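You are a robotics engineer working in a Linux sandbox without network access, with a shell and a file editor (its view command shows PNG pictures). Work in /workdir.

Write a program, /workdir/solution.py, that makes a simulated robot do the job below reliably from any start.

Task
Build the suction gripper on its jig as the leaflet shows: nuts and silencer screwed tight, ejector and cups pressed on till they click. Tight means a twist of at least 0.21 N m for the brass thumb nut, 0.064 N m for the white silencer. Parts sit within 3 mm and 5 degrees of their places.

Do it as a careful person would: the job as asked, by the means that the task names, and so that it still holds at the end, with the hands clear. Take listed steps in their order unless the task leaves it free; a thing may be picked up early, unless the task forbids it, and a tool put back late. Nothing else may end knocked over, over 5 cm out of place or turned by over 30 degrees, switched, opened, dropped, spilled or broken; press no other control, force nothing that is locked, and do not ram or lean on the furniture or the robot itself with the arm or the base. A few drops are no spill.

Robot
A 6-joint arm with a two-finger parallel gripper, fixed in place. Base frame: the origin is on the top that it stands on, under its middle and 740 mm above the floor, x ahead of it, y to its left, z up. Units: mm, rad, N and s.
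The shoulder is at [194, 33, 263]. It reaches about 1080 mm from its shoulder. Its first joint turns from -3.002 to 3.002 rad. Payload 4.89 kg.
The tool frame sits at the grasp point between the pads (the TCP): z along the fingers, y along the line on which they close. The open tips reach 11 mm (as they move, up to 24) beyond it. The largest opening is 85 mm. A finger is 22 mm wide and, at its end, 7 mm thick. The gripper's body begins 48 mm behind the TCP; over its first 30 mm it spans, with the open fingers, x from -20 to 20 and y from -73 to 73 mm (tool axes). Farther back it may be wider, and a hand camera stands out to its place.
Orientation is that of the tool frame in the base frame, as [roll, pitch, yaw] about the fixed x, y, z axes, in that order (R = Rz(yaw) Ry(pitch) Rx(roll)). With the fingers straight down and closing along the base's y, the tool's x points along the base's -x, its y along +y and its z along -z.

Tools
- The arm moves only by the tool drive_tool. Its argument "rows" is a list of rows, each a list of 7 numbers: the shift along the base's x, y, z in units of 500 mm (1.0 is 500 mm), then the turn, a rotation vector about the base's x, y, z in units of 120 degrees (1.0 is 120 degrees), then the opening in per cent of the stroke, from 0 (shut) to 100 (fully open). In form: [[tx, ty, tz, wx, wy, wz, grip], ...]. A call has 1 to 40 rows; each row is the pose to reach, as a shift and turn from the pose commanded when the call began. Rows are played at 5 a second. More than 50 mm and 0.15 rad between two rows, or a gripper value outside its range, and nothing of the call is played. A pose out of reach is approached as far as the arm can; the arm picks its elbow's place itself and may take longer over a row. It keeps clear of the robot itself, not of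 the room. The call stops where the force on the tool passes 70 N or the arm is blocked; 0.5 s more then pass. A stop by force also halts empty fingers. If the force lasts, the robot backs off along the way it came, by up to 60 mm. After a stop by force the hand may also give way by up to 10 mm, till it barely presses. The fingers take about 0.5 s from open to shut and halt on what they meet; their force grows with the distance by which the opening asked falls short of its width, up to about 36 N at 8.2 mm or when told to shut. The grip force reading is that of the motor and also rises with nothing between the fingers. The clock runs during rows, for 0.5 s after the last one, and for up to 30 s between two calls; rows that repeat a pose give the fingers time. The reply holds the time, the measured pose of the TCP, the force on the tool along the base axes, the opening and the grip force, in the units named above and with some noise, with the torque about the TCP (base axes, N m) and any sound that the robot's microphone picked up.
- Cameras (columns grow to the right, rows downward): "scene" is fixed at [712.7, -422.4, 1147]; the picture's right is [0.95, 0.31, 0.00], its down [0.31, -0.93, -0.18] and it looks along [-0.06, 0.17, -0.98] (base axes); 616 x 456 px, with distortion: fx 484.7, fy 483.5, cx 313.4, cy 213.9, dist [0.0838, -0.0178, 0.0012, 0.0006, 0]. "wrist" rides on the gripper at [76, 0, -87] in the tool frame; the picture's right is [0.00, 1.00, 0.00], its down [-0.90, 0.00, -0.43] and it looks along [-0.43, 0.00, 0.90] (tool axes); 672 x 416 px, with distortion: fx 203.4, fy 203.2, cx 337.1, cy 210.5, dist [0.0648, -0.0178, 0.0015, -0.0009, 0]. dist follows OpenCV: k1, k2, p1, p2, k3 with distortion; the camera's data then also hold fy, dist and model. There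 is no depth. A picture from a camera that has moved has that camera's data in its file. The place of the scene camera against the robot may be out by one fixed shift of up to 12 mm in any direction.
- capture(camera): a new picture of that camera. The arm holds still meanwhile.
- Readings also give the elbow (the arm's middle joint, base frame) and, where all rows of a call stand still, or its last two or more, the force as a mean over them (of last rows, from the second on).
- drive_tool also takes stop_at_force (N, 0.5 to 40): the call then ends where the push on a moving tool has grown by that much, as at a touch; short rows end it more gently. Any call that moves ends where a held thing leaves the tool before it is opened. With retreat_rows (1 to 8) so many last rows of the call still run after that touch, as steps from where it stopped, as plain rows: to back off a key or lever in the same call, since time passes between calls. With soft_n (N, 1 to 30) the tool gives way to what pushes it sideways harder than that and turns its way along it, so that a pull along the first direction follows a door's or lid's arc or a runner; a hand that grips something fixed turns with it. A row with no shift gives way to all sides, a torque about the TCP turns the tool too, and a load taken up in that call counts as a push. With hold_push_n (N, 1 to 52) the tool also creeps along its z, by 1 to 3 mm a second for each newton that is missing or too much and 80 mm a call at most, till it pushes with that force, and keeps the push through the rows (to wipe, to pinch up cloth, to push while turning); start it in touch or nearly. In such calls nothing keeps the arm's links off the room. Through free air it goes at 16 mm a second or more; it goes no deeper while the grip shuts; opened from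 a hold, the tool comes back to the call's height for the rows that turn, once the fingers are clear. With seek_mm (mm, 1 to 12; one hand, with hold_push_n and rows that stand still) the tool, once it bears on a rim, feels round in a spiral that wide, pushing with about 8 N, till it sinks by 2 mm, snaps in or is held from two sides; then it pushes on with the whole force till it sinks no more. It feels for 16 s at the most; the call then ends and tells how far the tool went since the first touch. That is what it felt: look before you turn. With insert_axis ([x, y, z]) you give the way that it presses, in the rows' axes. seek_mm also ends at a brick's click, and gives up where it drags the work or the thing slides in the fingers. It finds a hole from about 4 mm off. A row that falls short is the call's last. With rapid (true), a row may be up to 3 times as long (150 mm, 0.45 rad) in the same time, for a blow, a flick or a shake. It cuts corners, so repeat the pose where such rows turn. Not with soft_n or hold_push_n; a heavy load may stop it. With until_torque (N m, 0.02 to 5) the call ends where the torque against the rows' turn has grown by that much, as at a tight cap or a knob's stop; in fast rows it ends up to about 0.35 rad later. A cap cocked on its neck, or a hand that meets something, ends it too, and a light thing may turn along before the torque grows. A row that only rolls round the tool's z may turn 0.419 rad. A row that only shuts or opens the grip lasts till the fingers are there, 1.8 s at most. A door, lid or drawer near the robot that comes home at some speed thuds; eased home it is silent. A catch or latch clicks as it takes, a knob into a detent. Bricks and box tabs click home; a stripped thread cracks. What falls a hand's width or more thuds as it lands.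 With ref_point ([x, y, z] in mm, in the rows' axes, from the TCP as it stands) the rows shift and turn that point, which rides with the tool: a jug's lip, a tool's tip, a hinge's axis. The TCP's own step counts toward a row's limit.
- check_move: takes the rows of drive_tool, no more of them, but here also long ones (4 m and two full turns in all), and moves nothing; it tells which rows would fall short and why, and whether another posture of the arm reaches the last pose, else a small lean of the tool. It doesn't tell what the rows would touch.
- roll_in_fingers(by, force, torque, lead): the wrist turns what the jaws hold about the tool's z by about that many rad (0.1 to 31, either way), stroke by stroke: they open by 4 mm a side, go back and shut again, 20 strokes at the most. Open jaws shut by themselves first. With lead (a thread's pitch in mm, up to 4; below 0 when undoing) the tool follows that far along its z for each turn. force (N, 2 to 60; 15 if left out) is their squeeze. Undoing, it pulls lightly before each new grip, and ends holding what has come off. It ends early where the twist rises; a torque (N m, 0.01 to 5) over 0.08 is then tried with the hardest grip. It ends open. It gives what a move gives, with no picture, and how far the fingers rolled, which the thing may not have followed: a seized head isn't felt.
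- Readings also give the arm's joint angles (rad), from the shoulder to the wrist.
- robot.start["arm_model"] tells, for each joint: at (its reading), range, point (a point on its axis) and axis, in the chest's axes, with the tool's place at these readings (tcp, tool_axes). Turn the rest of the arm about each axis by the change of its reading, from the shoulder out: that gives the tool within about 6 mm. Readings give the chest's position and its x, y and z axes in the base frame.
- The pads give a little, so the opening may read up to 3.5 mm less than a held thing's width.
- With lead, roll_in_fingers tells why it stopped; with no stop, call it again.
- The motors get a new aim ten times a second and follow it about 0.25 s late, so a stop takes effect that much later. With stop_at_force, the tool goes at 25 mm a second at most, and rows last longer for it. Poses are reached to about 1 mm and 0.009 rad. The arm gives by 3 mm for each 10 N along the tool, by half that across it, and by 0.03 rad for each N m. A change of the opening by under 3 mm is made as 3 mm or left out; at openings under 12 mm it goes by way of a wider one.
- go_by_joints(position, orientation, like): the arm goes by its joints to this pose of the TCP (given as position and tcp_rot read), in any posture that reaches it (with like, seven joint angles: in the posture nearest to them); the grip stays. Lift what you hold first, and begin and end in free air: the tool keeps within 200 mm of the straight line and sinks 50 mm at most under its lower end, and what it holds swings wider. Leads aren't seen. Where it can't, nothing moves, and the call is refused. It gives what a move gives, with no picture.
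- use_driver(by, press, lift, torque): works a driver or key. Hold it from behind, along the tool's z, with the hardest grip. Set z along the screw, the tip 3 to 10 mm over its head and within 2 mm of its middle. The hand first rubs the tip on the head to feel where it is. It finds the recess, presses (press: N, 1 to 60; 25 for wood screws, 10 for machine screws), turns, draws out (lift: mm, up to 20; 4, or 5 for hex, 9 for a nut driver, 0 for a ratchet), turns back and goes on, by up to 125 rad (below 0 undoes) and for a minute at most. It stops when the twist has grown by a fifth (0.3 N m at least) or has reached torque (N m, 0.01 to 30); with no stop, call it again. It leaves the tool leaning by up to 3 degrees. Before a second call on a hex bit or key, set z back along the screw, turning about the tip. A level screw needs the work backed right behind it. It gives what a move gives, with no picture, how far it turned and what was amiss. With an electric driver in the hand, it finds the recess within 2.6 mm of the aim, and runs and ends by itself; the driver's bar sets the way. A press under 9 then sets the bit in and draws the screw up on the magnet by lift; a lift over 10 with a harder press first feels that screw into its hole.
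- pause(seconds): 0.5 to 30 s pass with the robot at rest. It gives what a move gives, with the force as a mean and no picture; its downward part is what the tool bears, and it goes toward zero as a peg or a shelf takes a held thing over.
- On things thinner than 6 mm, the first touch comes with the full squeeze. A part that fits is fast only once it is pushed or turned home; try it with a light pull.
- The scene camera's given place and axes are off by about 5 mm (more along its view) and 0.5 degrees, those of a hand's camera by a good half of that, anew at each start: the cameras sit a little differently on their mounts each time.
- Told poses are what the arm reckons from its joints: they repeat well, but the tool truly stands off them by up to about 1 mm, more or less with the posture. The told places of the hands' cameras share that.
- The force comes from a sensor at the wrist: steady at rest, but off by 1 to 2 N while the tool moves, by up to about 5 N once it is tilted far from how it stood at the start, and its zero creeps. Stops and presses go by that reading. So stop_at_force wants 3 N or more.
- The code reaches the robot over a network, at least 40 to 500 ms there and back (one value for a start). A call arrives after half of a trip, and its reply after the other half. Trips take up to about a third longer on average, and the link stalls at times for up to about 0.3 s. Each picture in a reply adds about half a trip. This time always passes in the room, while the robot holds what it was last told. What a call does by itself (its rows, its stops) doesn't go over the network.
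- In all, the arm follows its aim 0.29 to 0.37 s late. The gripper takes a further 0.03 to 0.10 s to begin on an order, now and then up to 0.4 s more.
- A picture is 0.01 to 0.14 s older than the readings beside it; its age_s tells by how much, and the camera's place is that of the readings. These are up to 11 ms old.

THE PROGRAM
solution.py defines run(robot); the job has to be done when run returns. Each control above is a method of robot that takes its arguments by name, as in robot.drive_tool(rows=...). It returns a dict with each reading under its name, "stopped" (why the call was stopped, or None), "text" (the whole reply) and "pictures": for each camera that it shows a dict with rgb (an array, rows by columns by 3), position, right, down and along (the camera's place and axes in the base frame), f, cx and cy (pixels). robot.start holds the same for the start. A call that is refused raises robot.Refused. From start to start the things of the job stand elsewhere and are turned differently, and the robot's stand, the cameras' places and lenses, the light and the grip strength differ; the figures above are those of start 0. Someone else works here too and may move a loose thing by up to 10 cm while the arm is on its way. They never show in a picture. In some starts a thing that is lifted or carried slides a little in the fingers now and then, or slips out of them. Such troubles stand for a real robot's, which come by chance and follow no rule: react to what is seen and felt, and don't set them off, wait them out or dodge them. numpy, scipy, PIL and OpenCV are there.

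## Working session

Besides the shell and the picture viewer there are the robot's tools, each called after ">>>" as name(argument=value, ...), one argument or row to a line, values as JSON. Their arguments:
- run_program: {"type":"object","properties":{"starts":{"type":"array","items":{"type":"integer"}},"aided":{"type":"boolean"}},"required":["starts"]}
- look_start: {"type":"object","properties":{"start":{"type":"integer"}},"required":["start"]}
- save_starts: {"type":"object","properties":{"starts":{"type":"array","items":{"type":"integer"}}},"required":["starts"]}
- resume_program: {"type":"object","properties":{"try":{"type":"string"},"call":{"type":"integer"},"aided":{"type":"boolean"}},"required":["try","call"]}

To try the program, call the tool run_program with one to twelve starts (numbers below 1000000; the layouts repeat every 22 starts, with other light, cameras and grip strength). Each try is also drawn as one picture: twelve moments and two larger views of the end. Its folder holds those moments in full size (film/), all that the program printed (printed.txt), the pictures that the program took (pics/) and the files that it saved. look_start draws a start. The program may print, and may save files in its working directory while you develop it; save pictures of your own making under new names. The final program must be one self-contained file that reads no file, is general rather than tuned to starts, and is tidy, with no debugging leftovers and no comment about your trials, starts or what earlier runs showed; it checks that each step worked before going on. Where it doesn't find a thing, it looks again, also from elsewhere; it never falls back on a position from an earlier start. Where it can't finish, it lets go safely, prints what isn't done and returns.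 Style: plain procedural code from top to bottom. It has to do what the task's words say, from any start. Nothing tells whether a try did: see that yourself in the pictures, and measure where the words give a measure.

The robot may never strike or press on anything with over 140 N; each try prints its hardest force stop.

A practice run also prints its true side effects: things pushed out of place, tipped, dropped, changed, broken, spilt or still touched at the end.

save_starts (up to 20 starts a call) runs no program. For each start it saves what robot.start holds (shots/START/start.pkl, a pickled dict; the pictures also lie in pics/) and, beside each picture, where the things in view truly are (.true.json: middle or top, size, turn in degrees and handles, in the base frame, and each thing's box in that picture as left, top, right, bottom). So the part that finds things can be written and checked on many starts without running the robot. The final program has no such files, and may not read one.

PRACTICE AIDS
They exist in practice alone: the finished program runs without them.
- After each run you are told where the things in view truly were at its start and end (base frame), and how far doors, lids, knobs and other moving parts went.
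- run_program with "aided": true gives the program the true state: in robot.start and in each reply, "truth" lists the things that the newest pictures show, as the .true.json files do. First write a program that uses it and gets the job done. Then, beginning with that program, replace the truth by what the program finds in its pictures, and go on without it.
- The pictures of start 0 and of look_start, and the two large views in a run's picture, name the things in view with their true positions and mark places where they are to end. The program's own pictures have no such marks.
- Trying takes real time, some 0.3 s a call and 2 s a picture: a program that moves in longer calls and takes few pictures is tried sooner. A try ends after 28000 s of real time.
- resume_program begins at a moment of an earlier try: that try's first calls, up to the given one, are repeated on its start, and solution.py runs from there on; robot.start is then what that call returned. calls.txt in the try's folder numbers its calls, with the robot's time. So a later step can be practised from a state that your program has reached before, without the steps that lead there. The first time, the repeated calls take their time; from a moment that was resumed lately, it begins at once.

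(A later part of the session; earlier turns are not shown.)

```bash
cd /workdir && cat src/d_parts.py src/e_grip.py
```

```text
# ---------------------------------------------------------------- finding the parts

BODIES = {kind: [shape(boxes=SHAPES[kind]['boxes'][:1], step=4)['points']] for kind in ('spine', 'rail', 'ejector')}
BODIES.update({kind: [shape(rounds=SHAPES[kind]['rounds'][a:b], step=3)['points'] for a, b in pieces] for kind, pieces in (
    ('nut', [(1, 2)]), ('silencer', [(0, 1), (1, 3)]), ('sleeve', [(0, 1)]), ('cup', [(0, 1), (1, 4)]))})
TILTS = {'nut': (0.3, 0.81, 1.57, 2.85, np.pi), 'silencer': (np.pi / 2, np.pi), 'sleeve': (0.4, np.pi / 2),
         'cup': (0.45, 0.94, 1.57, 2.2, 2.65, np.pi)}
CELL = 2.5


def body_points(kind):
    """Points around the bulging pieces of a part that have its own colour."""
    return np.concatenate(BODIES[kind])


def middle_of(thing):
    return apply(thing['pose'], SHAPES[thing['kind']]['middle'])


def floor_under(points):
    """The height of the bench, the jig's plate or the board under each point."""
    floor = np.zeros(points.shape[:-1])
    for form, pose in fixtures():
        _, _, _, top, half_x, half_y = form['boxes'][0]
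        floor[(np.abs(apply(inverse(pose), points)[..., :2]) < (half_x, half_y)).all(-1)] = top
    return floor


def resting(kind, place, axes):
    """The part's pose with these axes and its middle over the place, lowered until it touches."""
    pose = frame(np.r_[place[:2], 0], axes) @ frame(-SHAPES[kind]['middle'])
    points = apply(pose, SHAPES[kind]['points'][::3])
    return shifted(pose, (floor_under(points) - points[:, 2]).max() * UP)


def colour_match(kind, pose, views, level=True):
    """How much better the colour suits the part inside its outline than around it, how well the part is seen,
    and the shift, level or not, that would centre it on the patch of colour."""
    total, weight, pull, stiff = 0.0, 0.0, np.zeros(3), np.diag([0.02, 0.02, 1e6 if level else 0.03])
    points = apply(pose, body_points(kind))
    middle, splits = points.mean(0), np.cumsum([len(piece) for piece in BODIES[kind]])[:-1]
    for view in views:
        pixels = project(view, np.concatenate([points, [middle], middle + np.eye(3)]))
        pixels, rates, framed = pixels[:-4], pixels[-3:] - pixels[-4], in_picture(view, pixels).mean()
        if pixels.min() < -90 or framed < 0.3:
            continue
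        size = view['focal'][0] / np.linalg.norm(camera(view)[:3, 3] - middle)
        rim = 2 + int(4 * size)
        (left, top), (right, bottom) = np.maximum(pixels.min(0) - rim - 1, 0).astype(int), (pixels.max(0) + rim + 2).astype(int)
        colour, sight = layers(view)[kind][top:bottom, left:right], view['sight'][top:bottom, left:right]
        mask = np.zeros(colour.shape, np.uint8)
        for piece in np.split(pixels - (left, top), splits):
            cv2.fillConvexPoly(mask, cv2.convexHull(np.int32(8 * piece)), 1, cv2.LINE_8, 3)
        inside = mask * sight
        around = (cv2.dilate(mask, cv2.getStructuringElement(cv2.MORPH_ELLIPSE, (2 * rim + 1,) * 2)) - mask) * sight
        share = (inside.sum() / (mask.sum() + 1) * framed) ** 2 * size * -unit(middle - camera(view)[:3, 3])[2]
        total += share * ((colour * inside).sum() / (inside.sum() + 1) - (colour * around).sum() / (around.sum() + 1))
        weight += share
        patch, own = cv2.moments(colour * (inside + around)), cv2.moments(inside)
        if min(patch['m00'], own['m00']) > 3:
            off = [patch[m] / patch['m00'] - own[m] / own['m00'] for m in ('m10', 'm01')]
            pull, stiff = pull + share * rates @ off / size ** 2, stiff + share * rates @ rates.T / size ** 2
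    return total / (weight + 0.05), weight, np.clip(np.linalg.solve(stiff, pull), -8, 8)


def colour_spots(kind, views, centre, reach):
    """Places (x, y, yaw) near the centre where a patch of the part's size and colour is seen from above."""
    body = body_points(kind)
    half, height = np.ptp(body, axis=0)[:2] / 2, 0.6 * body[:, 2].max()
    x, y = [np.arange(-r - half[0], r + half[0], CELL) for r in reach]
    grid = apply(centre, np.stack(np.broadcast_arrays(x, y[:, None], 0.0), -1))
    grid[..., 2] = floor_under(grid) + height
    total, weight = np.zeros(grid.shape[:2]), np.full(grid.shape[:2], 0.02)
    for view in views:
        pixels = project(view, grid)
        seen = in_picture(view, pixels) * sample(view['sight'], pixels) * (200 / np.linalg.norm(grid - camera(view)[:3, 3], axis=2)) ** 2
        total, weight = total + seen * sample(layers(view)[kind], pixels), weight + seen
    span = np.arange(-np.ceil(np.hypot(*half) / CELL) - 5, np.ceil(np.hypot(*half) / CELL) + 6) * CELL
    yaws, answers = np.arange(0, np.pi, np.pi if kind in ROUND else 7 / half[0]), []
    for yaw in yaws:
        spun = (span + 1j * span[:, None]) * np.exp(-1j * yaw)
        out = abs(spun) - half[0] if kind in ROUND else np.maximum(abs(spun.real) - half[0], abs(spun.imag) - half[1])
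        inside, around = out < 0, (out > 3) & (out < 11)
        answers.append(cv2.filter2D(np.float32(total / weight), -1, np.float32(inside / inside.sum() - around / around.sum())))
    best, spots = np.max(answers, 0), []
    while best.max() > 0.17 and len(spots) < 16:
        at = np.unravel_index(np.argmax(best), best.shape)
        spots.append((*grid[at][:2], yaw_of(centre) + yaws[np.argmax([a[at] for a in answers])]))
        best[np.linalg.norm(grid - grid[at], axis=2) < 1.6 * half[1]] = 0
    return spots


def ways_to_lie(kind, yaw):
    """Groups of axes that the part may rest with, one group for each tilt, the upright one first."""
    if kind in ROUND:
        return [[np.eye(3)]] + [[turn(t * heading(h)) for h in np.arange(0, 6.2, 0.39 if t < 3 else 7)] for t in TILTS[kind]]
    rolls = [(0, 0, 0), (np.pi / 2, 0, 0), (-np.pi / 2, 0, 0)] + (kind == 'ejector') * [(np.pi, 0, 0)]
    return [[turn(yaw * UP) @ turn(roll)] for roll in rolls]


def rated(kind, pose, share, views, bonus=1.0):
    colour, seen, _ = colour_match(kind, pose, views)
    return {'kind': kind, 'pose': pose, 'score': bonus * max(colour, 0) * share ** 0.6, 'colour': colour, 'share': share,
            'seen': seen, 'placed': False}


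def centred(kind, pose, views, level):
    """The pose shifted onto its patch of colour: resting on what is under it, or at the height the views agree on."""
    for _ in range(2 * (SHAPES[kind]['half'].max() < 50)):
        pose = shifted(pose, colour_match(kind, pose, views, level)[2])
        pose = resting(kind, apply(pose, SHAPES[kind]['middle']), pose[:3, :3]) if level else pose
    return pose


def guesses(kind, spot, views, level):
    """Poses at the spot that suit the colours: the upright one first, then the best of the other ways to lie."""
    middle, tried = SHAPES[kind]['middle'], []
    for group in ways_to_lie(kind, spot[2]):
        place = apply(centred(kind, resting(kind, spot, group[0]), views, level), middle)
        poses = [resting(kind, place, axes) if level else frame(place, axes) @ frame(-middle) for axes in group]
        poses = sorted(poses, key=lambda pose: -colour_match(kind, pose, views)[0])[:4] if level else poses
        poses = [centred(kind, pose, views, level) for pose in poses]
        tried += sorted(((colour_match(kind, pose, views)[0], pose) for pose in poses), key=lambda pair: -pair[0])[:2]
        if tried[0][0] < 0.1:
            break
    return [pose for _, pose in tried[:1] + sorted(tried[1:], key=lambda pair: -pair[0])[:5]]


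def identify(kind, spot, views, others):
    """The likeliest pose of a part of this kind at the spot, as a thing with a score."""
    form, upright, things = SHAPES[kind], resting(kind, spot, turn(spot[2] * UP)), []
    views = sorted(views, key=lambda view: -colour_match(kind, upright, [view])[1])[:3]
    for pose in guesses(kind, spot, views, level=True):
        pose, _ = fit(form, pose, views, LYING, others, (3, 2, 2, 1.3))
        pose, share = fit(form, resting(kind, apply(pose, form['middle']), pose[:3, :3]), views, LYING, others, (1, 0.8))
        things.append(rated(kind, pose, share, views, 1.0 if things else 1.06 if kind in ROUND else 1.15))
    best = max(things, key=lambda t: t['score'])
    if form['half'][0] > 50 and best['score'] > 0.15:
        slid = [fit(form, best['pose'] @ frame((x, 0, 0)), views, LYING, others, FINE) for x in range(-18, 19, 4)]
        best = max(best, rated(kind, *max(slid, key=lambda found: found[1]), views, 1.15), key=lambda t: t['score'])
    second_sight = sorted([0] + [colour_match(kind, best['pose'], [view])[1] for view in views])[-2]
    if second_sight < 0.3 or best['score'] < 0.1:
        return best
    starts, dice = [best['pose']], np.random.default_rng(0)
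    if second_sight > 0.45 and best['share'] < 0.6:
        starts += guesses(kind, (*middle_of(best)[:2], spot[2]), views, level=False)
    for attempt in range(30):
        if attempt == len(starts):
            if best['share'] > 0.6:
                break
            spin = np.pi * UP if attempt % 6 == 1 else dice.normal(0, 0.3, 3) * (1 if second_sight > 0.45 else UP)
            starts.append(shifted(turned(best['pose'], spin, middle_of(best)), dice.normal(0, 3.5, 3) * (1, 1, 0)))
        pose, share = fit(form, starts[attempt], views, LOOSE if second_sight > 0.45 else LYING, others, (3, 2, 2) + FINE)
        if (kind not in ROUND or tilt_of(pose) > 0.12) and abs(lowest(kind, pose) - 5) < 8:
            best = max(best, rated(kind, pose, share, views, 0.92), key=lambda t: t['score'])
    return best


def scan(views, centre, reach):
    """Finds the loose parts within reach (x, y) of a pose anew. What the views do not show is kept as it was."""
    fixed = [(form, pose) for form, pose in room() if not any(pose is t['pose'] for t in loose())]
    held = [] if W['held'] is None else [W['held']['kind']]
    for view in views:
        view['sight'] = clear_sight(view, fixed + [(SHAPES[kind], view['tool'] @ W['in_hand']) for kind in held])

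    def within(place):
        return (np.abs(apply(inverse(centre), np.r_[place[:2], 0])[:2]) < reach).all()

    kept = [t for t in W['things'] if t['placed'] or t is W['held'] or not within(middle_of(t))
            or colour_match(t['kind'], t['pose'], views)[1] < 0.3]
    found, new = [], []
    for kind in COUNTS:
        if sum(t['placed'] for t in W['things'] if t['kind'] == kind) < COUNTS[kind]:
            for spot in colour_spots(kind, views, centre, reach):
                taken = [(SHAPES[t['kind']], t['pose']) for t in found if t['score'] > 0.3 and t['kind'] not in ROUND]
                if within(spot) and gap(np.array([[*spot[:2], 8]]), taken) > 3:
                    found.append(identify(kind, spot, views, fixed))
    for thing in sorted(found, key=lambda t: -t['score']):
        if thing['score'] > 0.15 and not any(overlap(thing, other) for other in new):
            new.append(thing)
    W['things'] = [t for t in kept if t['placed'] or t is W['held'] or not any(overlap(t, other) for other in new)] + new


def loose(kind=None):
    return [t for t in W['things'] if not t['placed'] and t is not W['held'] and kind in (None, t['kind'])]


def overlap(one, other):
    """Whether two things would fill much of the same space."""
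    for a, b in ((one, other), (other, one)):
        core = SHAPES[a['kind']]['middle'] + 0.6 * (body_points(a['kind'])[::4] - SHAPES[a['kind']]['middle'])
        if (distance(SHAPES[b['kind']], apply(inverse(b['pose']) @ a['pose'], core)) < 0).mean() > 0.15:
            return True
    return np.linalg.norm(middle_of(one) - middle_of(other)) < 14
# ---------------------------------------------------------------- choosing grips

GRIPS = {  # width between the pads, height of the gripped point on the part's axis, its depth behind the finger tips
    'spine': (44, 8, 4.5), 'rail': (30, 7, 0.5), 'ejector': (30, 13, 6), 'nut': (29.5, 10.5, 6),
    'silencer': (22, 21, 8), 'sleeve': (21, 11, 6), 'cup': (40, 24, 10)}
HOVER = 50.0


def lowest(kind, pose):
    return apply(pose, SHAPES[kind]['points'])[:, 2].min()


def pinches(kind, pose):
    """Ways to close on a part, as (cost, point, direction, width). Only those that cost nothing suit its final place."""
    width, height, _ = GRIPS[kind]
    point, axis, half = apply(pose, (0, 0, height)), pose[:3, 2], SHAPES[kind]['half']
    if kind not in ROUND:
        ways = [(abs(x) * half[0] / 8, point + x * half[0] * pose[:3, 0], direction, size) for x in (0, -0.25, 0.25, -0.5, 0.5)
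                for direction, size in ((pose[:3, 1], width), (axis, 2 * height))] + [(3, point, pose[:3, 0], 2 * half[0])]
    elif abs(axis[2]) > 0.93:
        ways = [(0, point, unit(np.cross(axis, heading(yaw))), width) for yaw in np.arange(36) * np.pi / 36]
    else:
        across, ways = unit(np.cross(axis, UP)), []
        for skew, shift in product(np.arange(-4, 5) * 0.17, (0, -5, 5)):
            side, end = turn(skew * UP) @ across, turn(skew * UP) @ axis
            ways += [(25 * abs(skew) + abs(shift), point + shift * axis, side, width),
                     (25 * abs(skew) + abs(shift) + 5, apply(pose, SHAPES[kind]['middle']) + shift * across, end, 2 * half[2])]
    return [way for way in ways if way[3] < 70 and abs(way[2][2]) < 0.4]


def squared(kind, in_hand):
    """The part's pose in the hand once the pads have squared and centred it."""
    y = in_hand[1, :3]
    face = unit(y * (1, 1, 0)) if kind in ROUND and abs(y[2]) < 0.7 else np.sign(y) * (abs(y) == abs(y).max())
    middle = apply(in_hand, SHAPES[kind]['middle'] if kind in ROUND else GRIPS[kind][1] * UP)
    return shifted(turned(in_hand, swing(in_hand[:3, :3] @ face, (0, 1, 0)), middle), (0, -middle[1], 0))


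def hand_gap(tool, opening, others):
    """The room that the hand has at this pose and on its way straight down to it, up to 6 mm."""
    hand, least = hand_shape(opening), 6.0
    others = [(form, pose) for form, pose in others if np.linalg.norm(pose[:3, 3] - tool[:3, 3]) < 250 + 2 * form['half'].max()]
    for at in (shifted(tool, rise * UP) for rise in (0, 20, 40)):
        least = gap(apply(at, hand['points']), others, enough=least)
        for form, pose in others:
            if least < 0:
                return least
            least = gap(apply(pose, form['points'][::4]), [(hand, at)], enough=least)
    return least


def tightness(tool, width, opening, thing, later=False):
    """0 where the arm and the hand have ample room to take or leave the thing at this pose, endless where they have none.

    Later means with the finished gripper on the jig.
    """
    others = room(thing) + later * [(GRIPPER, W['jig'])]
    reach = min(arm_gap(tool, others), arm_gap(shifted(tool, HOVER * UP), others))
    if reach < 4 or apply(tool, hand_shape(width)['points'])[:, 2].min() < 1:
        return np.inf
    space = hand_gap(tool, opening, room())
    if space > 0.5:
        space = min(space, hand_gap(tool, width, others))
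    return 6 - space + max(0, 20 - reach) / 5 + 8 * max(0, 2 - space) if space > 0.5 else np.inf


def wrist_cost(tool):
    """Small for poses that are near the present one and well inside the range of the wrist and the elbow."""
    q, here = joints_for(tool), joints_for(W['aim'])
    if not in_range(q):
        return np.inf
    strain = max(0, abs(q[5]) - 2.2) + 4 * max(0, q[2] - 2.4) + 4 * max(0, abs(q[4] - np.pi / 2) - 0.6)
    return strain + (0 if here is None else 0.1 * abs(q[5] - here[5]))


def best_rest(kind, pose, tool, width):
    """How the part is best set down from this grip, as (cost, axes): upright, turned part of the way, or as it lies."""
    tilt, options = tilt_of(pose), [(np.inf, None)]
    part_way = (tilt - np.pi / 2, tilt - 1.8) if tilt > 2 else () if kind in ROUND else (0.75,)
    about = tool[:3, 1] if kind in ROUND else pose[:3, 0]
    for spin in [swing(pose[:3, 2], UP), np.zeros(3)] + [side * angle * about for angle in part_way for side in BOTH]:
        rest = frame(axes=turn(spin) @ pose[:3, :3])
        hand = shifted(rest, -lowest(kind, rest) * UP) @ inverse(pose) @ tool
        if apply(hand, hand_shape(width)['points'])[:, 2].min() > 1.2:
            lean = angle_between(hand[:3, 2], -UP)
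            options.append((20 * tilt_of(rest) + 5 * lean ** 2 + 100 * max(0, lean - 1.1), rest[:3, :3]))
    return min(options, key=lambda option: option[0])


def best_grip(thing, final, later=False):
    """The best (tool pose, width, opening) for taking the part, or None.

    A final grip is upright and centred, as fitting the part needs it; any other serves to set it down elsewhere.
    """
    kind, pose, options = thing['kind'], thing['pose'], []
    floor = lowest(kind, pose)
    for cost, point, direction, width in pinches(kind, pose):
        if final and (cost or tilt_of(pose) > 0.12):
            continue
        for side, lean, share in product(BOTH, *(([0], [1]) if final else (np.arange(-6, 7) * 0.2, (1, 0.5, 0.2)))):
            y = side * direction
            z = turn(lean * y) @ unit(y[2] * y - UP)
            axes = np.stack([np.cross(y, z), y, z], 1)
            depth = share * min(GRIPS[kind][2], (point[2] - floor - 2 - 11 * abs(axes[2, 0])) / -z[2])
            tool = frame(point - z * (tip_reach(width) - depth), axes)
            total = cost + wrist_cost(tool) + 5 * lean ** 2 + 2 / share
            if depth > 0 and total < np.inf:
                total += 0 if final else best_rest(kind, pose, tool, width)[0]
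                total += 5 * sum(np.linalg.norm((miss - tool)[:3] * (1, 1, 1, 0.02)) < 0.5 for miss in W['misses'])
                options += [(total + extra, (tool, width, width + spare)) for extra, spare in ((0, 12), (1, 6), (1, 18))]
    return cheapest(options, lambda grip: tightness(*grip, thing, later))


def put_cost(pose, thing, in_hand, width):
    """How awkward it is to bring the part, held like this, to the pose; endless where it can't be done."""
    tool = pose @ inverse(in_hand)
    cost = wrist_cost(tool)
    return cost + tightness(tool, width, width + 10, thing) if cost < np.inf else cost


def onward_cost(kind, rest):
    """How awkward it will be to take the part on from this pose, to fit it or to stand it up."""
    if tilt_of(rest) < 0.12:
        return 0 if best_grip({'kind': kind, 'pose': rest}, final=True, later=True) else np.inf
    lying = kind in ROUND and tilt_of(rest) < 2
    yaw, lean = np.arctan2(*rest[1::-1, 2]) if lying else yaw_of(rest), lying * tilt_of(rest) / 2
    tools = [frame(apply(rest, SHAPES[kind]['middle']) + 20 * UP, tool_axes(yaw + k * np.pi, (2 * k - 1) * lean)) for k in (0, 1)]
    return 2 * min(tightness(tool, GRIPS[kind][0], GRIPS[kind][0] + 12, None, later=True) for tool in tools)


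def free_rest(thing, tool, in_hand, width):
    """A pose for the part on a free spot of the bench, as nearly upright as this grip allows, or None."""
    kind, pose, others = thing['kind'], tool @ in_hand, room(thing)
    _, axes = best_rest(kind, pose, tool, width)
    axes = pose[:3, :3] if axes is None else axes
    spaces = [gap(spot[None] + 5 * UP, others, enough=90.0) for spot in W['spots']]
    rests = [resting(kind, (1e4, 0), turn(yaw * UP) @ axes) for yaw in np.arange(12) * np.pi / 6]
    options = [(np.linalg.norm(spot - pose[:3, 3]) / 100 - space / 8, shifted(rest, spot - (1e4, 0, 0)))
               for spot, space in zip(W['spots'], spaces) if space > 25 for rest in rests]

    def hindrance(rest):
        cost = put_cost(rest, thing, in_hand, width) if gap(apply(rest, SHAPES[kind]['points'][::5]), others) > 18 else np.inf
        return cost + onward_cost(kind, rest) if cost < np.inf else cost

    for _ in range(4):
        rest = cheapest(options, hindrance)
        if rest is None or route(shifted(tool, HOVER * UP), shifted(rest @ inverse(in_hand), HOVER * UP), width):
            return rest
        options = [(cost, other) for cost, other in options if np.linalg.norm(other[:3, 3] - rest[:3, 3]) > 60]
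    return None


def best_seat(kind, goal, thing, in_hand, width):
    """Of the ways that the part may sit at the goal, the one that the hand brings it to best."""
    seats = [(0, goal @ flat(0, 0, 0, yaw)) for yaw in np.arange(0, 6.2, np.pi / 12 if kind in ROUND else np.pi)]
    seat = cheapest(seats, lambda pose: put_cost(pose, thing, in_hand, width))
    if seat is None:
        raise NoRoom(f"the hand does not get to the {kind}'s place")
    return seat
```

```bash
cd /workdir && cat src/f_handle.py
```

```text
# ---------------------------------------------------------------- looking around

def look_around(place, distance, count):
    views = []
    for _ in range(count):
        views.append(look_at(place, distance, views))
    return views


def find_bench():
    """Finds the jig, the leaflet and the board, and with the jig the true seat of the hand camera."""
    scene = make_view(W['robot'].capture(camera='scene')['pictures']['scene'])
    W['tone'] = np.log(np.median(scene['image'], (0, 1)) + 10)
    W['jig'], score = find_jig([scene])
    if score < 0.5:
        raise Trouble('the jig is not to be seen')
    note_bench_tone([scene])
    sightings = [find_leaflet([scene])]
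    travel(raised(W['aim'], 400), 85)
    high = look_at(W['jig'][:3, 3], 540)
    note_bench_tone([high])
    W['jig'], _ = search([high], jig_marks(13), W['jig'], (40, 40, 0.2), (10, 10, 0.07))
    W['board'], _ = find_board([high])
    W['leaflet'], _ = max(sightings + [find_leaflet([high])], key=lambda found: found[1])
    if (inverse(W['jig']) @ W['board'])[0, 3] < 0:
        W['jig'] = W['jig'] @ flat(0, 0, 0, np.pi)
    views = [high] + look_around(apply(W['jig'], (0, 0, 35)), 230, 3)
    if not calibrate(views):
        raise Trouble('the views of the jig do not agree')
    note_bench_tone(views[1:])
    fit_leaflet(views)
    return views


def fit_leaflet(views):
    face, share = fit(LEAFLET, W['leaflet'] @ LEAFLET_LEAN, views, LYING, spreads=(8, 6) + COARSE)
    if share > 0.35:
        W['leaflet'] = face @ inverse(LEAFLET_LEAN)
    return share > 0.35


def survey(distance, views=()):
    """Looks over the whole bench for the board and the loose parts."""
    views, step = list(views), 0.8 * distance
    for row, y in enumerate(np.arange(-140, 141, 0.7 * distance)):
        for x in np.arange(-290, 560, step)[::1 - 2 * (row % 2)]:
            try:
                views.append(look_at(apply(W['jig'], (x, y, 0)), distance))
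            except NoRoom:
                continue
    board, _ = find_board(views)
    W['board'], _ = max((fit(BOARD, board @ flat(0, 0, 0, yaw), views, LYING) for yaw in (0, np.pi)), key=lambda found: found[1])
    scan(views, W['jig'] @ flat(50, 0), (620, 330))
    known = [middle_of(t) for t in loose() if t['score'] > 0.4]
    footprints = fixtures() + [(LEAFLET_FOOT, W['leaflet']), (STAND, np.eye(4))]
    known += [point for form, pose in footprints for point in apply(pose, form['points'][form['points'][:, 2] < 1])]
    hull = cv2.convexHull(np.float32(known)[:, :2].copy())
    grid = apply(W['jig'], [(x, y, 0) for x in range(-450, 600, 30) for y in range(-300, 301, 30)])
    W['spots'] += [spot for spot in grid if cv2.pointPolygonTest(hull, spot[:2], False) >= 0]


def inspect(thing):
    """Looks closely at a part. Gives it as it truly lies, or None, after a wider look, if it is not there."""
    place = middle_of(thing)
    views = look_around(place, 190, 1)
    for least in (0.4, 0.33, 0.25):
        views.append(look_at(place, 190, views))
        scan(views, flat(*place[:2]), (70, 70))
        found = [t for t in loose(thing['kind']) if np.linalg.norm(middle_of(t) - place) < 60]
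        nearest = min(found, key=lambda t: np.linalg.norm(middle_of(t) - place) / t['score'] ** 2, default=None)
        if nearest is None:
            break
        if nearest['score'] > least:
            return nearest
    W['things'] = [t for t in W['things'] if t is not thing]
    scan(look_around(place, 300, 2), flat(*place[:2]), (170, 170))
    return None


def locate(kind):
    """A loose part of this kind, freshly seen from near by."""
    for distance in (None, 330, 240):
        if distance:
            survey(distance)
        for _ in range(3):
            thing = loose(kind) and inspect(max(loose(kind), key=lambda t: t['score']))
            if thing:
                return thing
    raise Trouble(f'no loose {kind} is to be found')


def colour_at(kind, pose, view, others):
    view['sight'] = clear_sight(view, others, apply(pose, body_points(kind))[:, 2].mean())
    return colour_match(kind, pose, [view])[0]


# ---------------------------------------------------------------- picking up and setting down

def pick(thing, tool, width, opening):
    kind, others = thing['kind'], scenery(thing)
    W['misses'].append(tool)
    travel(shifted(tool, HOVER * UP), opening)
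    view = look()
    freedom = STANDING if kind in ROUND and abs(thing['pose'][2, 2]) > 0.93 else LYING
    pose, share = fit(SHAPES[kind], thing['pose'], [view], freedom, others)
    if share < 0.25 or colour_at(kind, pose, view, others) < 0.1 or np.linalg.norm(pose[:3, 3] - thing['pose'][:3, 3]) > 6:
        raise Trouble(f'the {kind} is not where it was')
    tool, thing['pose'] = pose @ inverse(thing['pose']) @ tool, pose
    settle(shifted(tool, 20 * UP))
    lift(-20, 5, stop_at_force=6)
    if W['tool'][2, 3] > tool[2, 3] + 3:
        raise Trouble(f'the fingers met something above the {kind}')
    set_grip(0)
    if not holding() or not (0.45 * width if kind == 'cup' else width - 7) < W['opening'] < width + 3:
        raise Trouble(f'the fingers did not close on the {kind}')
    W.update(held=thing, in_hand=squared(kind, inverse(W['tool']) @ pose), width=width)
    lift(HOVER)
    W['misses'].pop()


def measure_in_hand(view):
    """Sees how the part sits in the fingers, which it may have slid in."""
    form, tool = SHAPES[W['held']['kind']], W['tool']
    fits = []
    for doubt, (x, z, swivel), spreads in ((0, (1, 0.05, 0.002), FINE), (0.06, (0.05, 8, 0.002), COARSE), (0.13, (8, 8, 0.3), (6, 5) + COARSE)):
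        pose, share = fit(form, tool @ W['in_hand'], [view], (x, 0.1, z, 0.002, swivel, 0.002), spreads=spreads, axes=tool[:3, :3])
        fits.append((share - doubt, pose))
    W['in_hand'] = inverse(tool) @ max(fits, key=lambda found: found[0])[1]


def ease_off(free):
    """Lifts until the tool presses no harder than it did in free air."""
    for _ in range(5):
        push = W['reply']['force'][2] - free
        if push < 2.5:
            break
        lift(0.28 * push)


def let_go():
    thing, W['held'] = W['held'], None
    thing['pose'] = W['tool'] @ W['in_hand']
    set_grip(W['width'] + 10)


def set_aside():
    """Sets the held part down on a free spot of the bench or, for want of one, back where it was."""
    thing, kind = W['held'], W['held']['kind']
    spot = free_rest(thing, shifted(W['aim'], -HOVER * UP), W['in_hand'], W['width'])
    rest = thing['pose'] if spot is None else spot
    travel(shifted(rest @ inverse(W['in_hand']), HOVER * UP))
    measure_in_hand(look())
    tool = rest @ inverse(W['in_hand'])
    settle(shifted(tool, 30 * UP))
    free = W['reply']['force'][2]
    lift(-22, 5, stop_at_force=5) or lift(-14, 1.5, stop_at_force=3.5)
    if spot is not None and W['tool'][2, 3] > tool[2, 3] + 6:
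        W['spots'] = [place for place in W['spots'] if np.linalg.norm(place[:2] - rest[:2, 3]) > 70]
        raise Trouble(f'something lies where the {kind} was to go')
    ease_off(free)
    let_go()
    lift(HOVER)


def grip_to_move(thing):
    """A grip by which the part can be set down on a free spot, or None."""
    grip = best_grip(thing, final=False)
    if grip and free_rest(thing, grip[0], squared(thing['kind'], inverse(grip[0]) @ thing['pose']), grip[1]) is None:
        W['misses'].append(grip[0])
        return None
    return grip


def move_aside(thing):
    grip = grip_to_move(thing)
    if grip is None:
        raise NoRoom(f"there is no room to move the {thing['kind']}")
    pick(thing, *grip)
    set_aside()


# ---------------------------------------------------------------- the leaflet

def leaflet_hold(path):
    """The tool's pose on the leaflet's top edge, in the leaflet's frame, that the arm can follow the path with, or None."""
    others = scenery() + [(STAND, np.eye(4))]

    def hindrance(hold):
        gaps = [arm_gap(pose @ hold @ frame(-back * UP), others + [(LEAFLET_ROOM, pose @ LEAFLET_LEAN)]) for pose in path for back in (0, 70)]
        return 0 if min(gaps) > 10 else np.inf

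    holds = [LEAFLET_LEAN @ frame((x, 2, 296), turn(np.pi * heading(yaw))) for x in (0, -30, 30) for yaw in (0, np.pi / 2)]
    return cheapest([(abs(hold[0, 3]) / 10 + wrist_cost(path[0] @ hold), hold) for hold in holds], hindrance)


def carry_leaflet(goal):
    """Takes the leaflet by its top edge and stands it at the goal."""
    views = look_around(apply(W['leaflet'] @ LEAFLET_LEAN, (0, 0, 200)), 380, 2)
    if not fit_leaflet(views):
        W['leaflet'], _ = find_leaflet(views)
        raise Trouble('the leaflet is not where it was')
    start = W['leaflet']
    path = [shifted(pose, 8 * UP) for pose in [start] + straight(start, goal, 20.0)]
    hold = leaflet_hold(path)
    if hold is None:
        raise Trouble('the leaflet is out of reach')
    travel(start @ hold @ frame(-70 * UP), 50)
    try:
        if move(start @ hold, 10, stop_at_force=5):
            raise Trouble('the fingers met the leaflet too early')
        free = W['reply']['force'][2]
        set_grip(0)
        if not drive([pose @ hold for pose in path]):
            move(shifted(goal @ hold, -3 * UP), 1.5, stop_at_force=4)
            ease_off(free)
        W['leaflet'] = flat(*(W['tool'] @ inverse(hold))[:2, 3], 0, yaw_of(W['tool'] @ inverse(hold)))
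    finally:
        set_grip(50)
        move(W['aim'] @ frame(-70 * UP), 20)
    if not fit_leaflet(look_around(apply(W['leaflet'] @ LEAFLET_LEAN, (0, 0, 200)), 380, 1)):
        raise Trouble('the leaflet did not come along')
    return np.linalg.norm(W['leaflet'][:2, 3] - goal[:2, 3]) < 15


def leaflet_in_way():
    """Whether the arm would meet the leaflet over a corner of the jig or over one of the parts."""
    corners = [(apply(W['jig'], (95 * s, 80 * t, 70)), 4) for s, t in product(BOTH, BOTH)]
    for place, needed in corners + [(middle_of(t), -15) for t in loose() if t['score'] > 0.3]:
        inward = np.arctan2(*(SHOULDER - place)[1::-1])
        tools = [frame(place + 20 * UP, tool_axes(inward, lean)) for lean in sorted(np.arange(-4, 5) * 0.2, key=abs)]
        tools = [tool for tool in tools if in_range(joints_for(tool))]
        if tools and arm_gap(tools[0], [(LEAFLET_ROOM, W['leaflet'] @ LEAFLET_LEAN)]) < needed:
            return True
    return False


def make_room():
    """Moves the leaflet along the bench, away from the arm, as far as the bench is bare. Says whether it had anywhere to go."""
    home, along = W['leaflet'], W['jig'][:3, 0]
    view = look_at(apply(home, (380, 90, 0)), 380)
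    sight, by = clear_sight(view, room()), 0
    while by < 320:
        strip = apply(home, [(210, y, 0) for y in range(0, 200, 8)]) + (by + 30) * along
        pixels = project(view, strip)[None]
        taken = sample(sight, pixels) * in_picture(view, pixels) * (1 - sample(layers(view)['bench'], pixels))
        if taken.sum() > 4 or gap(strip + 5 * UP, scenery()) < 10 or leaflet_hold([home, shifted(home, (by + 30) * along)]) is None:
            break
        by += 10
    if by >= 40:
        W['leaflet_home'] = home
        until_done(carry_leaflet, shifted(home, by * along))
    return by >= 40


# ---------------------------------------------------------------- fitting the parts

FITS = {  # the height above its place at which a part meets the rim, and how far it then sinks freely
    'spine': (10, 10), 'rail': (23, 23), 'nut': (9.2, 1.6), 'ejector': (10, 9),
    'silencer': (8, 3), 'sleeve': (31.5, 31.5), 'cup': (9, 8)}
THREADS = {'nut': (1.25, 7.5, 0.4), 'silencer': (0.9, 2.7, 0.15)}  # pitch, length, and a torque well above what counts as tight


def feel_in(kind, seat):
    """Taps the held part around its place, the likeliest spot first, until it sinks in. The seat is the tool's.

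    The first tap is made beside the place, to feel how high the rim is.
    """
    rim, sink = FITS[kind]
    span = np.arange(-4.5, 4.6, 0.25)
    spots = np.stack(np.meshgrid(span, span), -1)
    odds = (1 + (spots ** 2).sum(-1) / 1.8) ** -2
    move(shifted(seat, 3.5 * seat[:3, 1] + (rim + 8) * UP))
    lift(-12, 1.5, stop_at_force=3.5)
    rim = W['tool'][2, 3] - seat[2, 3] if W['tool'][2, 3] - seat[2, 3] > rim - 3 else rim
    for tap in range(40):
        spot = spots.reshape(-1, 2)[np.argmax(cv2.GaussianBlur(odds, (0, 0), 1.9))]
        out, above = shifted(W['aim'], (seat[2, 3] + rim + 2.5 - W['aim'][2, 3]) * UP), shifted(seat, np.r_[spot, rim + 2.5])
        down = straight(above, shifted(above, -(sink + 5) * UP), 1.5)
        drive(straight(W['aim'], out, 4.0) + [out, above, above] + down, stop_at_force=3.5)
        if 1.5 < seat[2, 3] + rim - W['tool'][2, 3] < sink - 1:
            lift(down[-1][2, 3] - W['aim'][2, 3], 2.0, stop_at_force=10)
        elif kind == 'cup' and seat[2, 3] + rim - W['tool'][2, 3] < 1.5 and tap % 8 == 0:
            drive([W['aim']] * 3, hold_push_n=10, seek_mm=3.5)
            W['aim'] = W['tool']
        if seat[2, 3] + rim - W['tool'][2, 3] > max(0.6 * sink, sink - 2.2):
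            return
        odds *= 1 - 0.85 * np.exp(-(((spots - W['tool'][:2, 3] + seat[:2, 3]) ** 2).sum(-1) / 0.6 ** 2) ** 2)
    raise Trouble(f'the {kind} does not go in')


def press(kind, free, clicks):
    """Pushes straight down until one more click has been heard."""
    lift(-16, 1.2, stop_at_force=28)
    for _ in range(5):
        if W['heard'].count('snap') == clicks and W['reply']['force'][2] - free < 45:
            lift(-2)
    ease_off(free)
    if W['heard'].count('snap') == clicks:
        raise Trouble(f'the {kind} did not click')


def press_again(thing):
    """Pushes a part that may have come unlatched home again, with the finger tips on its top."""
    opening = 36 if thing['kind'] == 'ejector' else 0
    top = apply(thing['pose'], (0, 0, 2 * SHAPES[thing['kind']]['half'][2] + tip_reach(opening) + 15))
    tools = [frame(top, tool_axes(yaw_of(thing['pose']) + side * np.pi / 2)) for side in BOTH]
    travel(shifted(min(tools, key=wrist_cost), HOVER * UP), opening)
    lift(-HOVER)
    lift(-30, 1.5, stop_at_force=28)
    lift(HOVER)
    return True


def roll(by, **options):
    reply = note_reply(W['robot'].roll_in_fingers(by=by, **options))
    W['aim'], W['grip'] = W['tool'], W['opening']
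    return abs(reply.get('fingers rolled', 0)), 'rose to the torque' in (reply['stopped'] or '')


def screw(thing):
    """Turns the held part in until the twist has twice risen to its torque. One that jams early is taken off again."""
    (pitch, length, torque), stops, depth = THREADS[thing['kind']], 0, 0.0
    thing['pose'], W['held'] = W['tool'] @ W['in_hand'], None
    for _ in range(7):
        rolled, tight = roll(25, lead=pitch, torque=torque)
        depth, stops = depth + rolled * pitch / (2 * np.pi), stops + tight
        if stops == 2:
            break
    if stops == 2 and depth > 0.6 * length:
        return depth
    for _ in range(3 * (stops == 2)):
        roll(-20, lead=-pitch, torque=2 * torque)
        if holding():
            W.update(held=thing, grip=0)
            break
    raise Trouble(f"the {thing['kind']} does not screw in")


def fit_part(base, offset):
    """Brings the held part to its place on the base, or on the jig, and makes it fast there."""
    thing, kind = W['held'], W['held']['kind']
    goal = (base['pose'] if base else W['jig']) @ offset
    pose = best_seat(kind, goal, thing, W['in_hand'], W['width'])
    travel(shifted(pose @ inverse(W['in_hand']), (FITS[kind][0] + 30) * UP))
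    view = look()
    measure_in_hand(view)
    if base:
        others = scenery(base) + [(SHAPES[kind], W['tool'] @ W['in_hand'])]
        seen, share = fit(SHAPES[base['kind']], base['pose'], [view], (2, 2, 0.02, 0.0005, 0.0005, 0.02), others, (3,) + FINE)
        if share > 0.3:
            pose, base['pose'] = seen @ inverse(base['pose']) @ pose, seen
    free, clicks = W['reply']['force'][2], W['heard'].count('snap')
    feel_in(kind, pose @ inverse(W['in_hand']))
    if kind in ('ejector', 'cup'):
        press(kind, free, clicks)
    ease_off(free)
    if kind in THREADS:
        screw(thing)
    else:
        let_go()
    lift(HOVER)
    view, others = look(), scenery(thing)
    seen, _ = fit(SHAPES[kind], pose, [view], (2, 2, 0.02, 0.0005, 0.0005, 0.02), others, FINE)
    if colour_at(kind, seen, view, others) < 0.08 and colour_at(kind, pose, look_at(pose[:3, 3], 190, [view]), others) < 0.08:
        W['things'] = [t for t in W['things'] if t is not thing]
        scan(look_around(pose[:3, 3] * (1, 1, 0), 320, 2), W['jig'], (300, 300))
        raise Trouble(f'the {kind} is not in its place')
    thing.update(pose=seen, placed=True)
    return thing


# ---------------------------------------------------------------- the job

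def recover(trouble):
    """Gets the hand free and empty after a step that failed, and makes room if that was lacking."""
    thing = W['held']
    if thing is not None and not holding():
        W['things'], W['held'] = [t for t in W['things'] if t is not thing], None
    if W['held'] is None:
        set_grip(max(W['grip'], W['opening'], W['width'] + 6))
    place = W['tool'][:3, 3] * (1, 1, 0)
    if gap(apply(W['tool'], hand_points(W['opening'])), room(), enough=20.0) < 20 or W['tool'][2, 3] < 70:
        lift(HOVER, 10)
    if W['held'] is not None:
        set_aside()
    elif thing is not None:
        scan(look_around(place, 320, 2), flat(*place[:2]), (220, 220))
    if isinstance(trouble, NoRoom) and 'leaflet' in W and 'leaflet_home' not in W and W['spots']:
        make_room()


def until_done(step, *arguments):
    """Repeats a step, recovering from what goes wrong in it, until it gives a result."""
    trouble, failures = None, 0
    for _ in range(40):
        try:
            if trouble is not None:
                recover(trouble)
            trouble = None
            result = step(*arguments)
            if result:
                return result
        except Trouble as failure:
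            trouble, failures = failure, failures + 1
            print(f'Trying again: {trouble}.')
            if failures > 9:
                break
    raise Trouble(str(trouble or 'a step makes no headway'))


def awkward(thing):
    """Whether the part lies on the jig, or can be moved now from where the growing gripper might bar the hand or the arm."""
    if (np.abs(apply(inverse(W['jig']), middle_of(thing))[:2]) < JIG['half'][:2] + 5).all():
        return True
    return best_grip(thing, final=thing['kind'] in ROUND, later=True) is None and grip_to_move(thing) is not None


def lay_out(tried):
    """Stands one awkward part in the open. True once there is none left that is worth another try."""
    for thing in sorted(loose(), key=lambda t: -t['score']):
        if thing['score'] > 0.2 and sum(np.linalg.norm(middle_of(thing) - place) < 20 for place in tried) < 3 and awkward(thing):
            tried.append(middle_of(thing))
            thing = inspect(thing)
            if thing and awkward(thing):
                move_aside(thing)
            return False
    return True


def mount(kind, base, offset):
    """Fits a part of this kind and gives it back; one that lies badly is first only stood where it can be gripped."""
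    goal = (base['pose'] if base else W['jig']) @ offset
    width, height, depth = GRIPS[kind]
    in_hand = inverse(frame((height + tip_reach(width) - depth) * UP, tool_axes(0)))
    best_seat(kind, goal, None, in_hand, width)
    thing = locate(kind)
    grip = best_grip(thing, final=True)
    if grip is None:
        return move_aside(thing)
    pick(thing, *grip)
    return fit_part(base, offset)


def build():
    survey(330, until_done(find_bench)[1:])
    if leaflet_in_way() and make_room():
        survey(330)
    until_done(lay_out, [])
    spine = until_done(mount, 'spine', None, flat(0, 0, 40))
    rails = [until_done(mount, 'rail', spine, flat(95 * side, 0, 16, np.pi / 2)) for side in BOTH]
    for side in BOTH:
        until_done(mount, 'nut', spine, flat(95 * side, 0, 30))
    ejector = until_done(mount, 'ejector', spine, flat(0, 0, 16))
    until_done(mount, 'silencer', ejector, flat(0, 0, 18))
    for (kind, height), rail, end in product((('sleeve', 14), ('cup', 36)), rails, BOTH):
        until_done(mount, kind, rail, flat(80 * end, 0, height))
    for thing in W['things']:
        if 'pop' in W['heard'] and thing['placed'] and thing['kind'] in ('ejector', 'cup'):
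            until_done(press_again, thing)


def tidy_up():
    if W['held'] is not None:
        recover(None)
    if 'leaflet_home' in W:
        until_done(carry_leaflet, W['leaflet_home'])
    travel(raised(W['aim'], 330), 85)


def run(robot):
    W.clear()
    W.update(robot=robot, eye=np.eye(4), things=[], spots=[], misses=[], held=None, grip=85.0, width=0.0, heard='')
    note_reply(robot.start)
    W.update(aim=W['tool'], mount=inverse(W['tool']) @ make_view(robot.start['pictures']['wrist'])['told'])
    for stage in (build, tidy_up):
        try:
            stage()
        except (Trouble, robot.Refused) as trouble:
            print(f'Giving up: {trouble}.')
    missing = {kind: count - sum(t['placed'] for t in W['things'] if t['kind'] == kind) for kind, count in COUNTS.items()}
    missing = ', '.join(f'{count} x {kind}' for kind, count in missing.items() if count)
    print(f'Not fitted: {missing}.' if missing else 'The gripper is built.')
```

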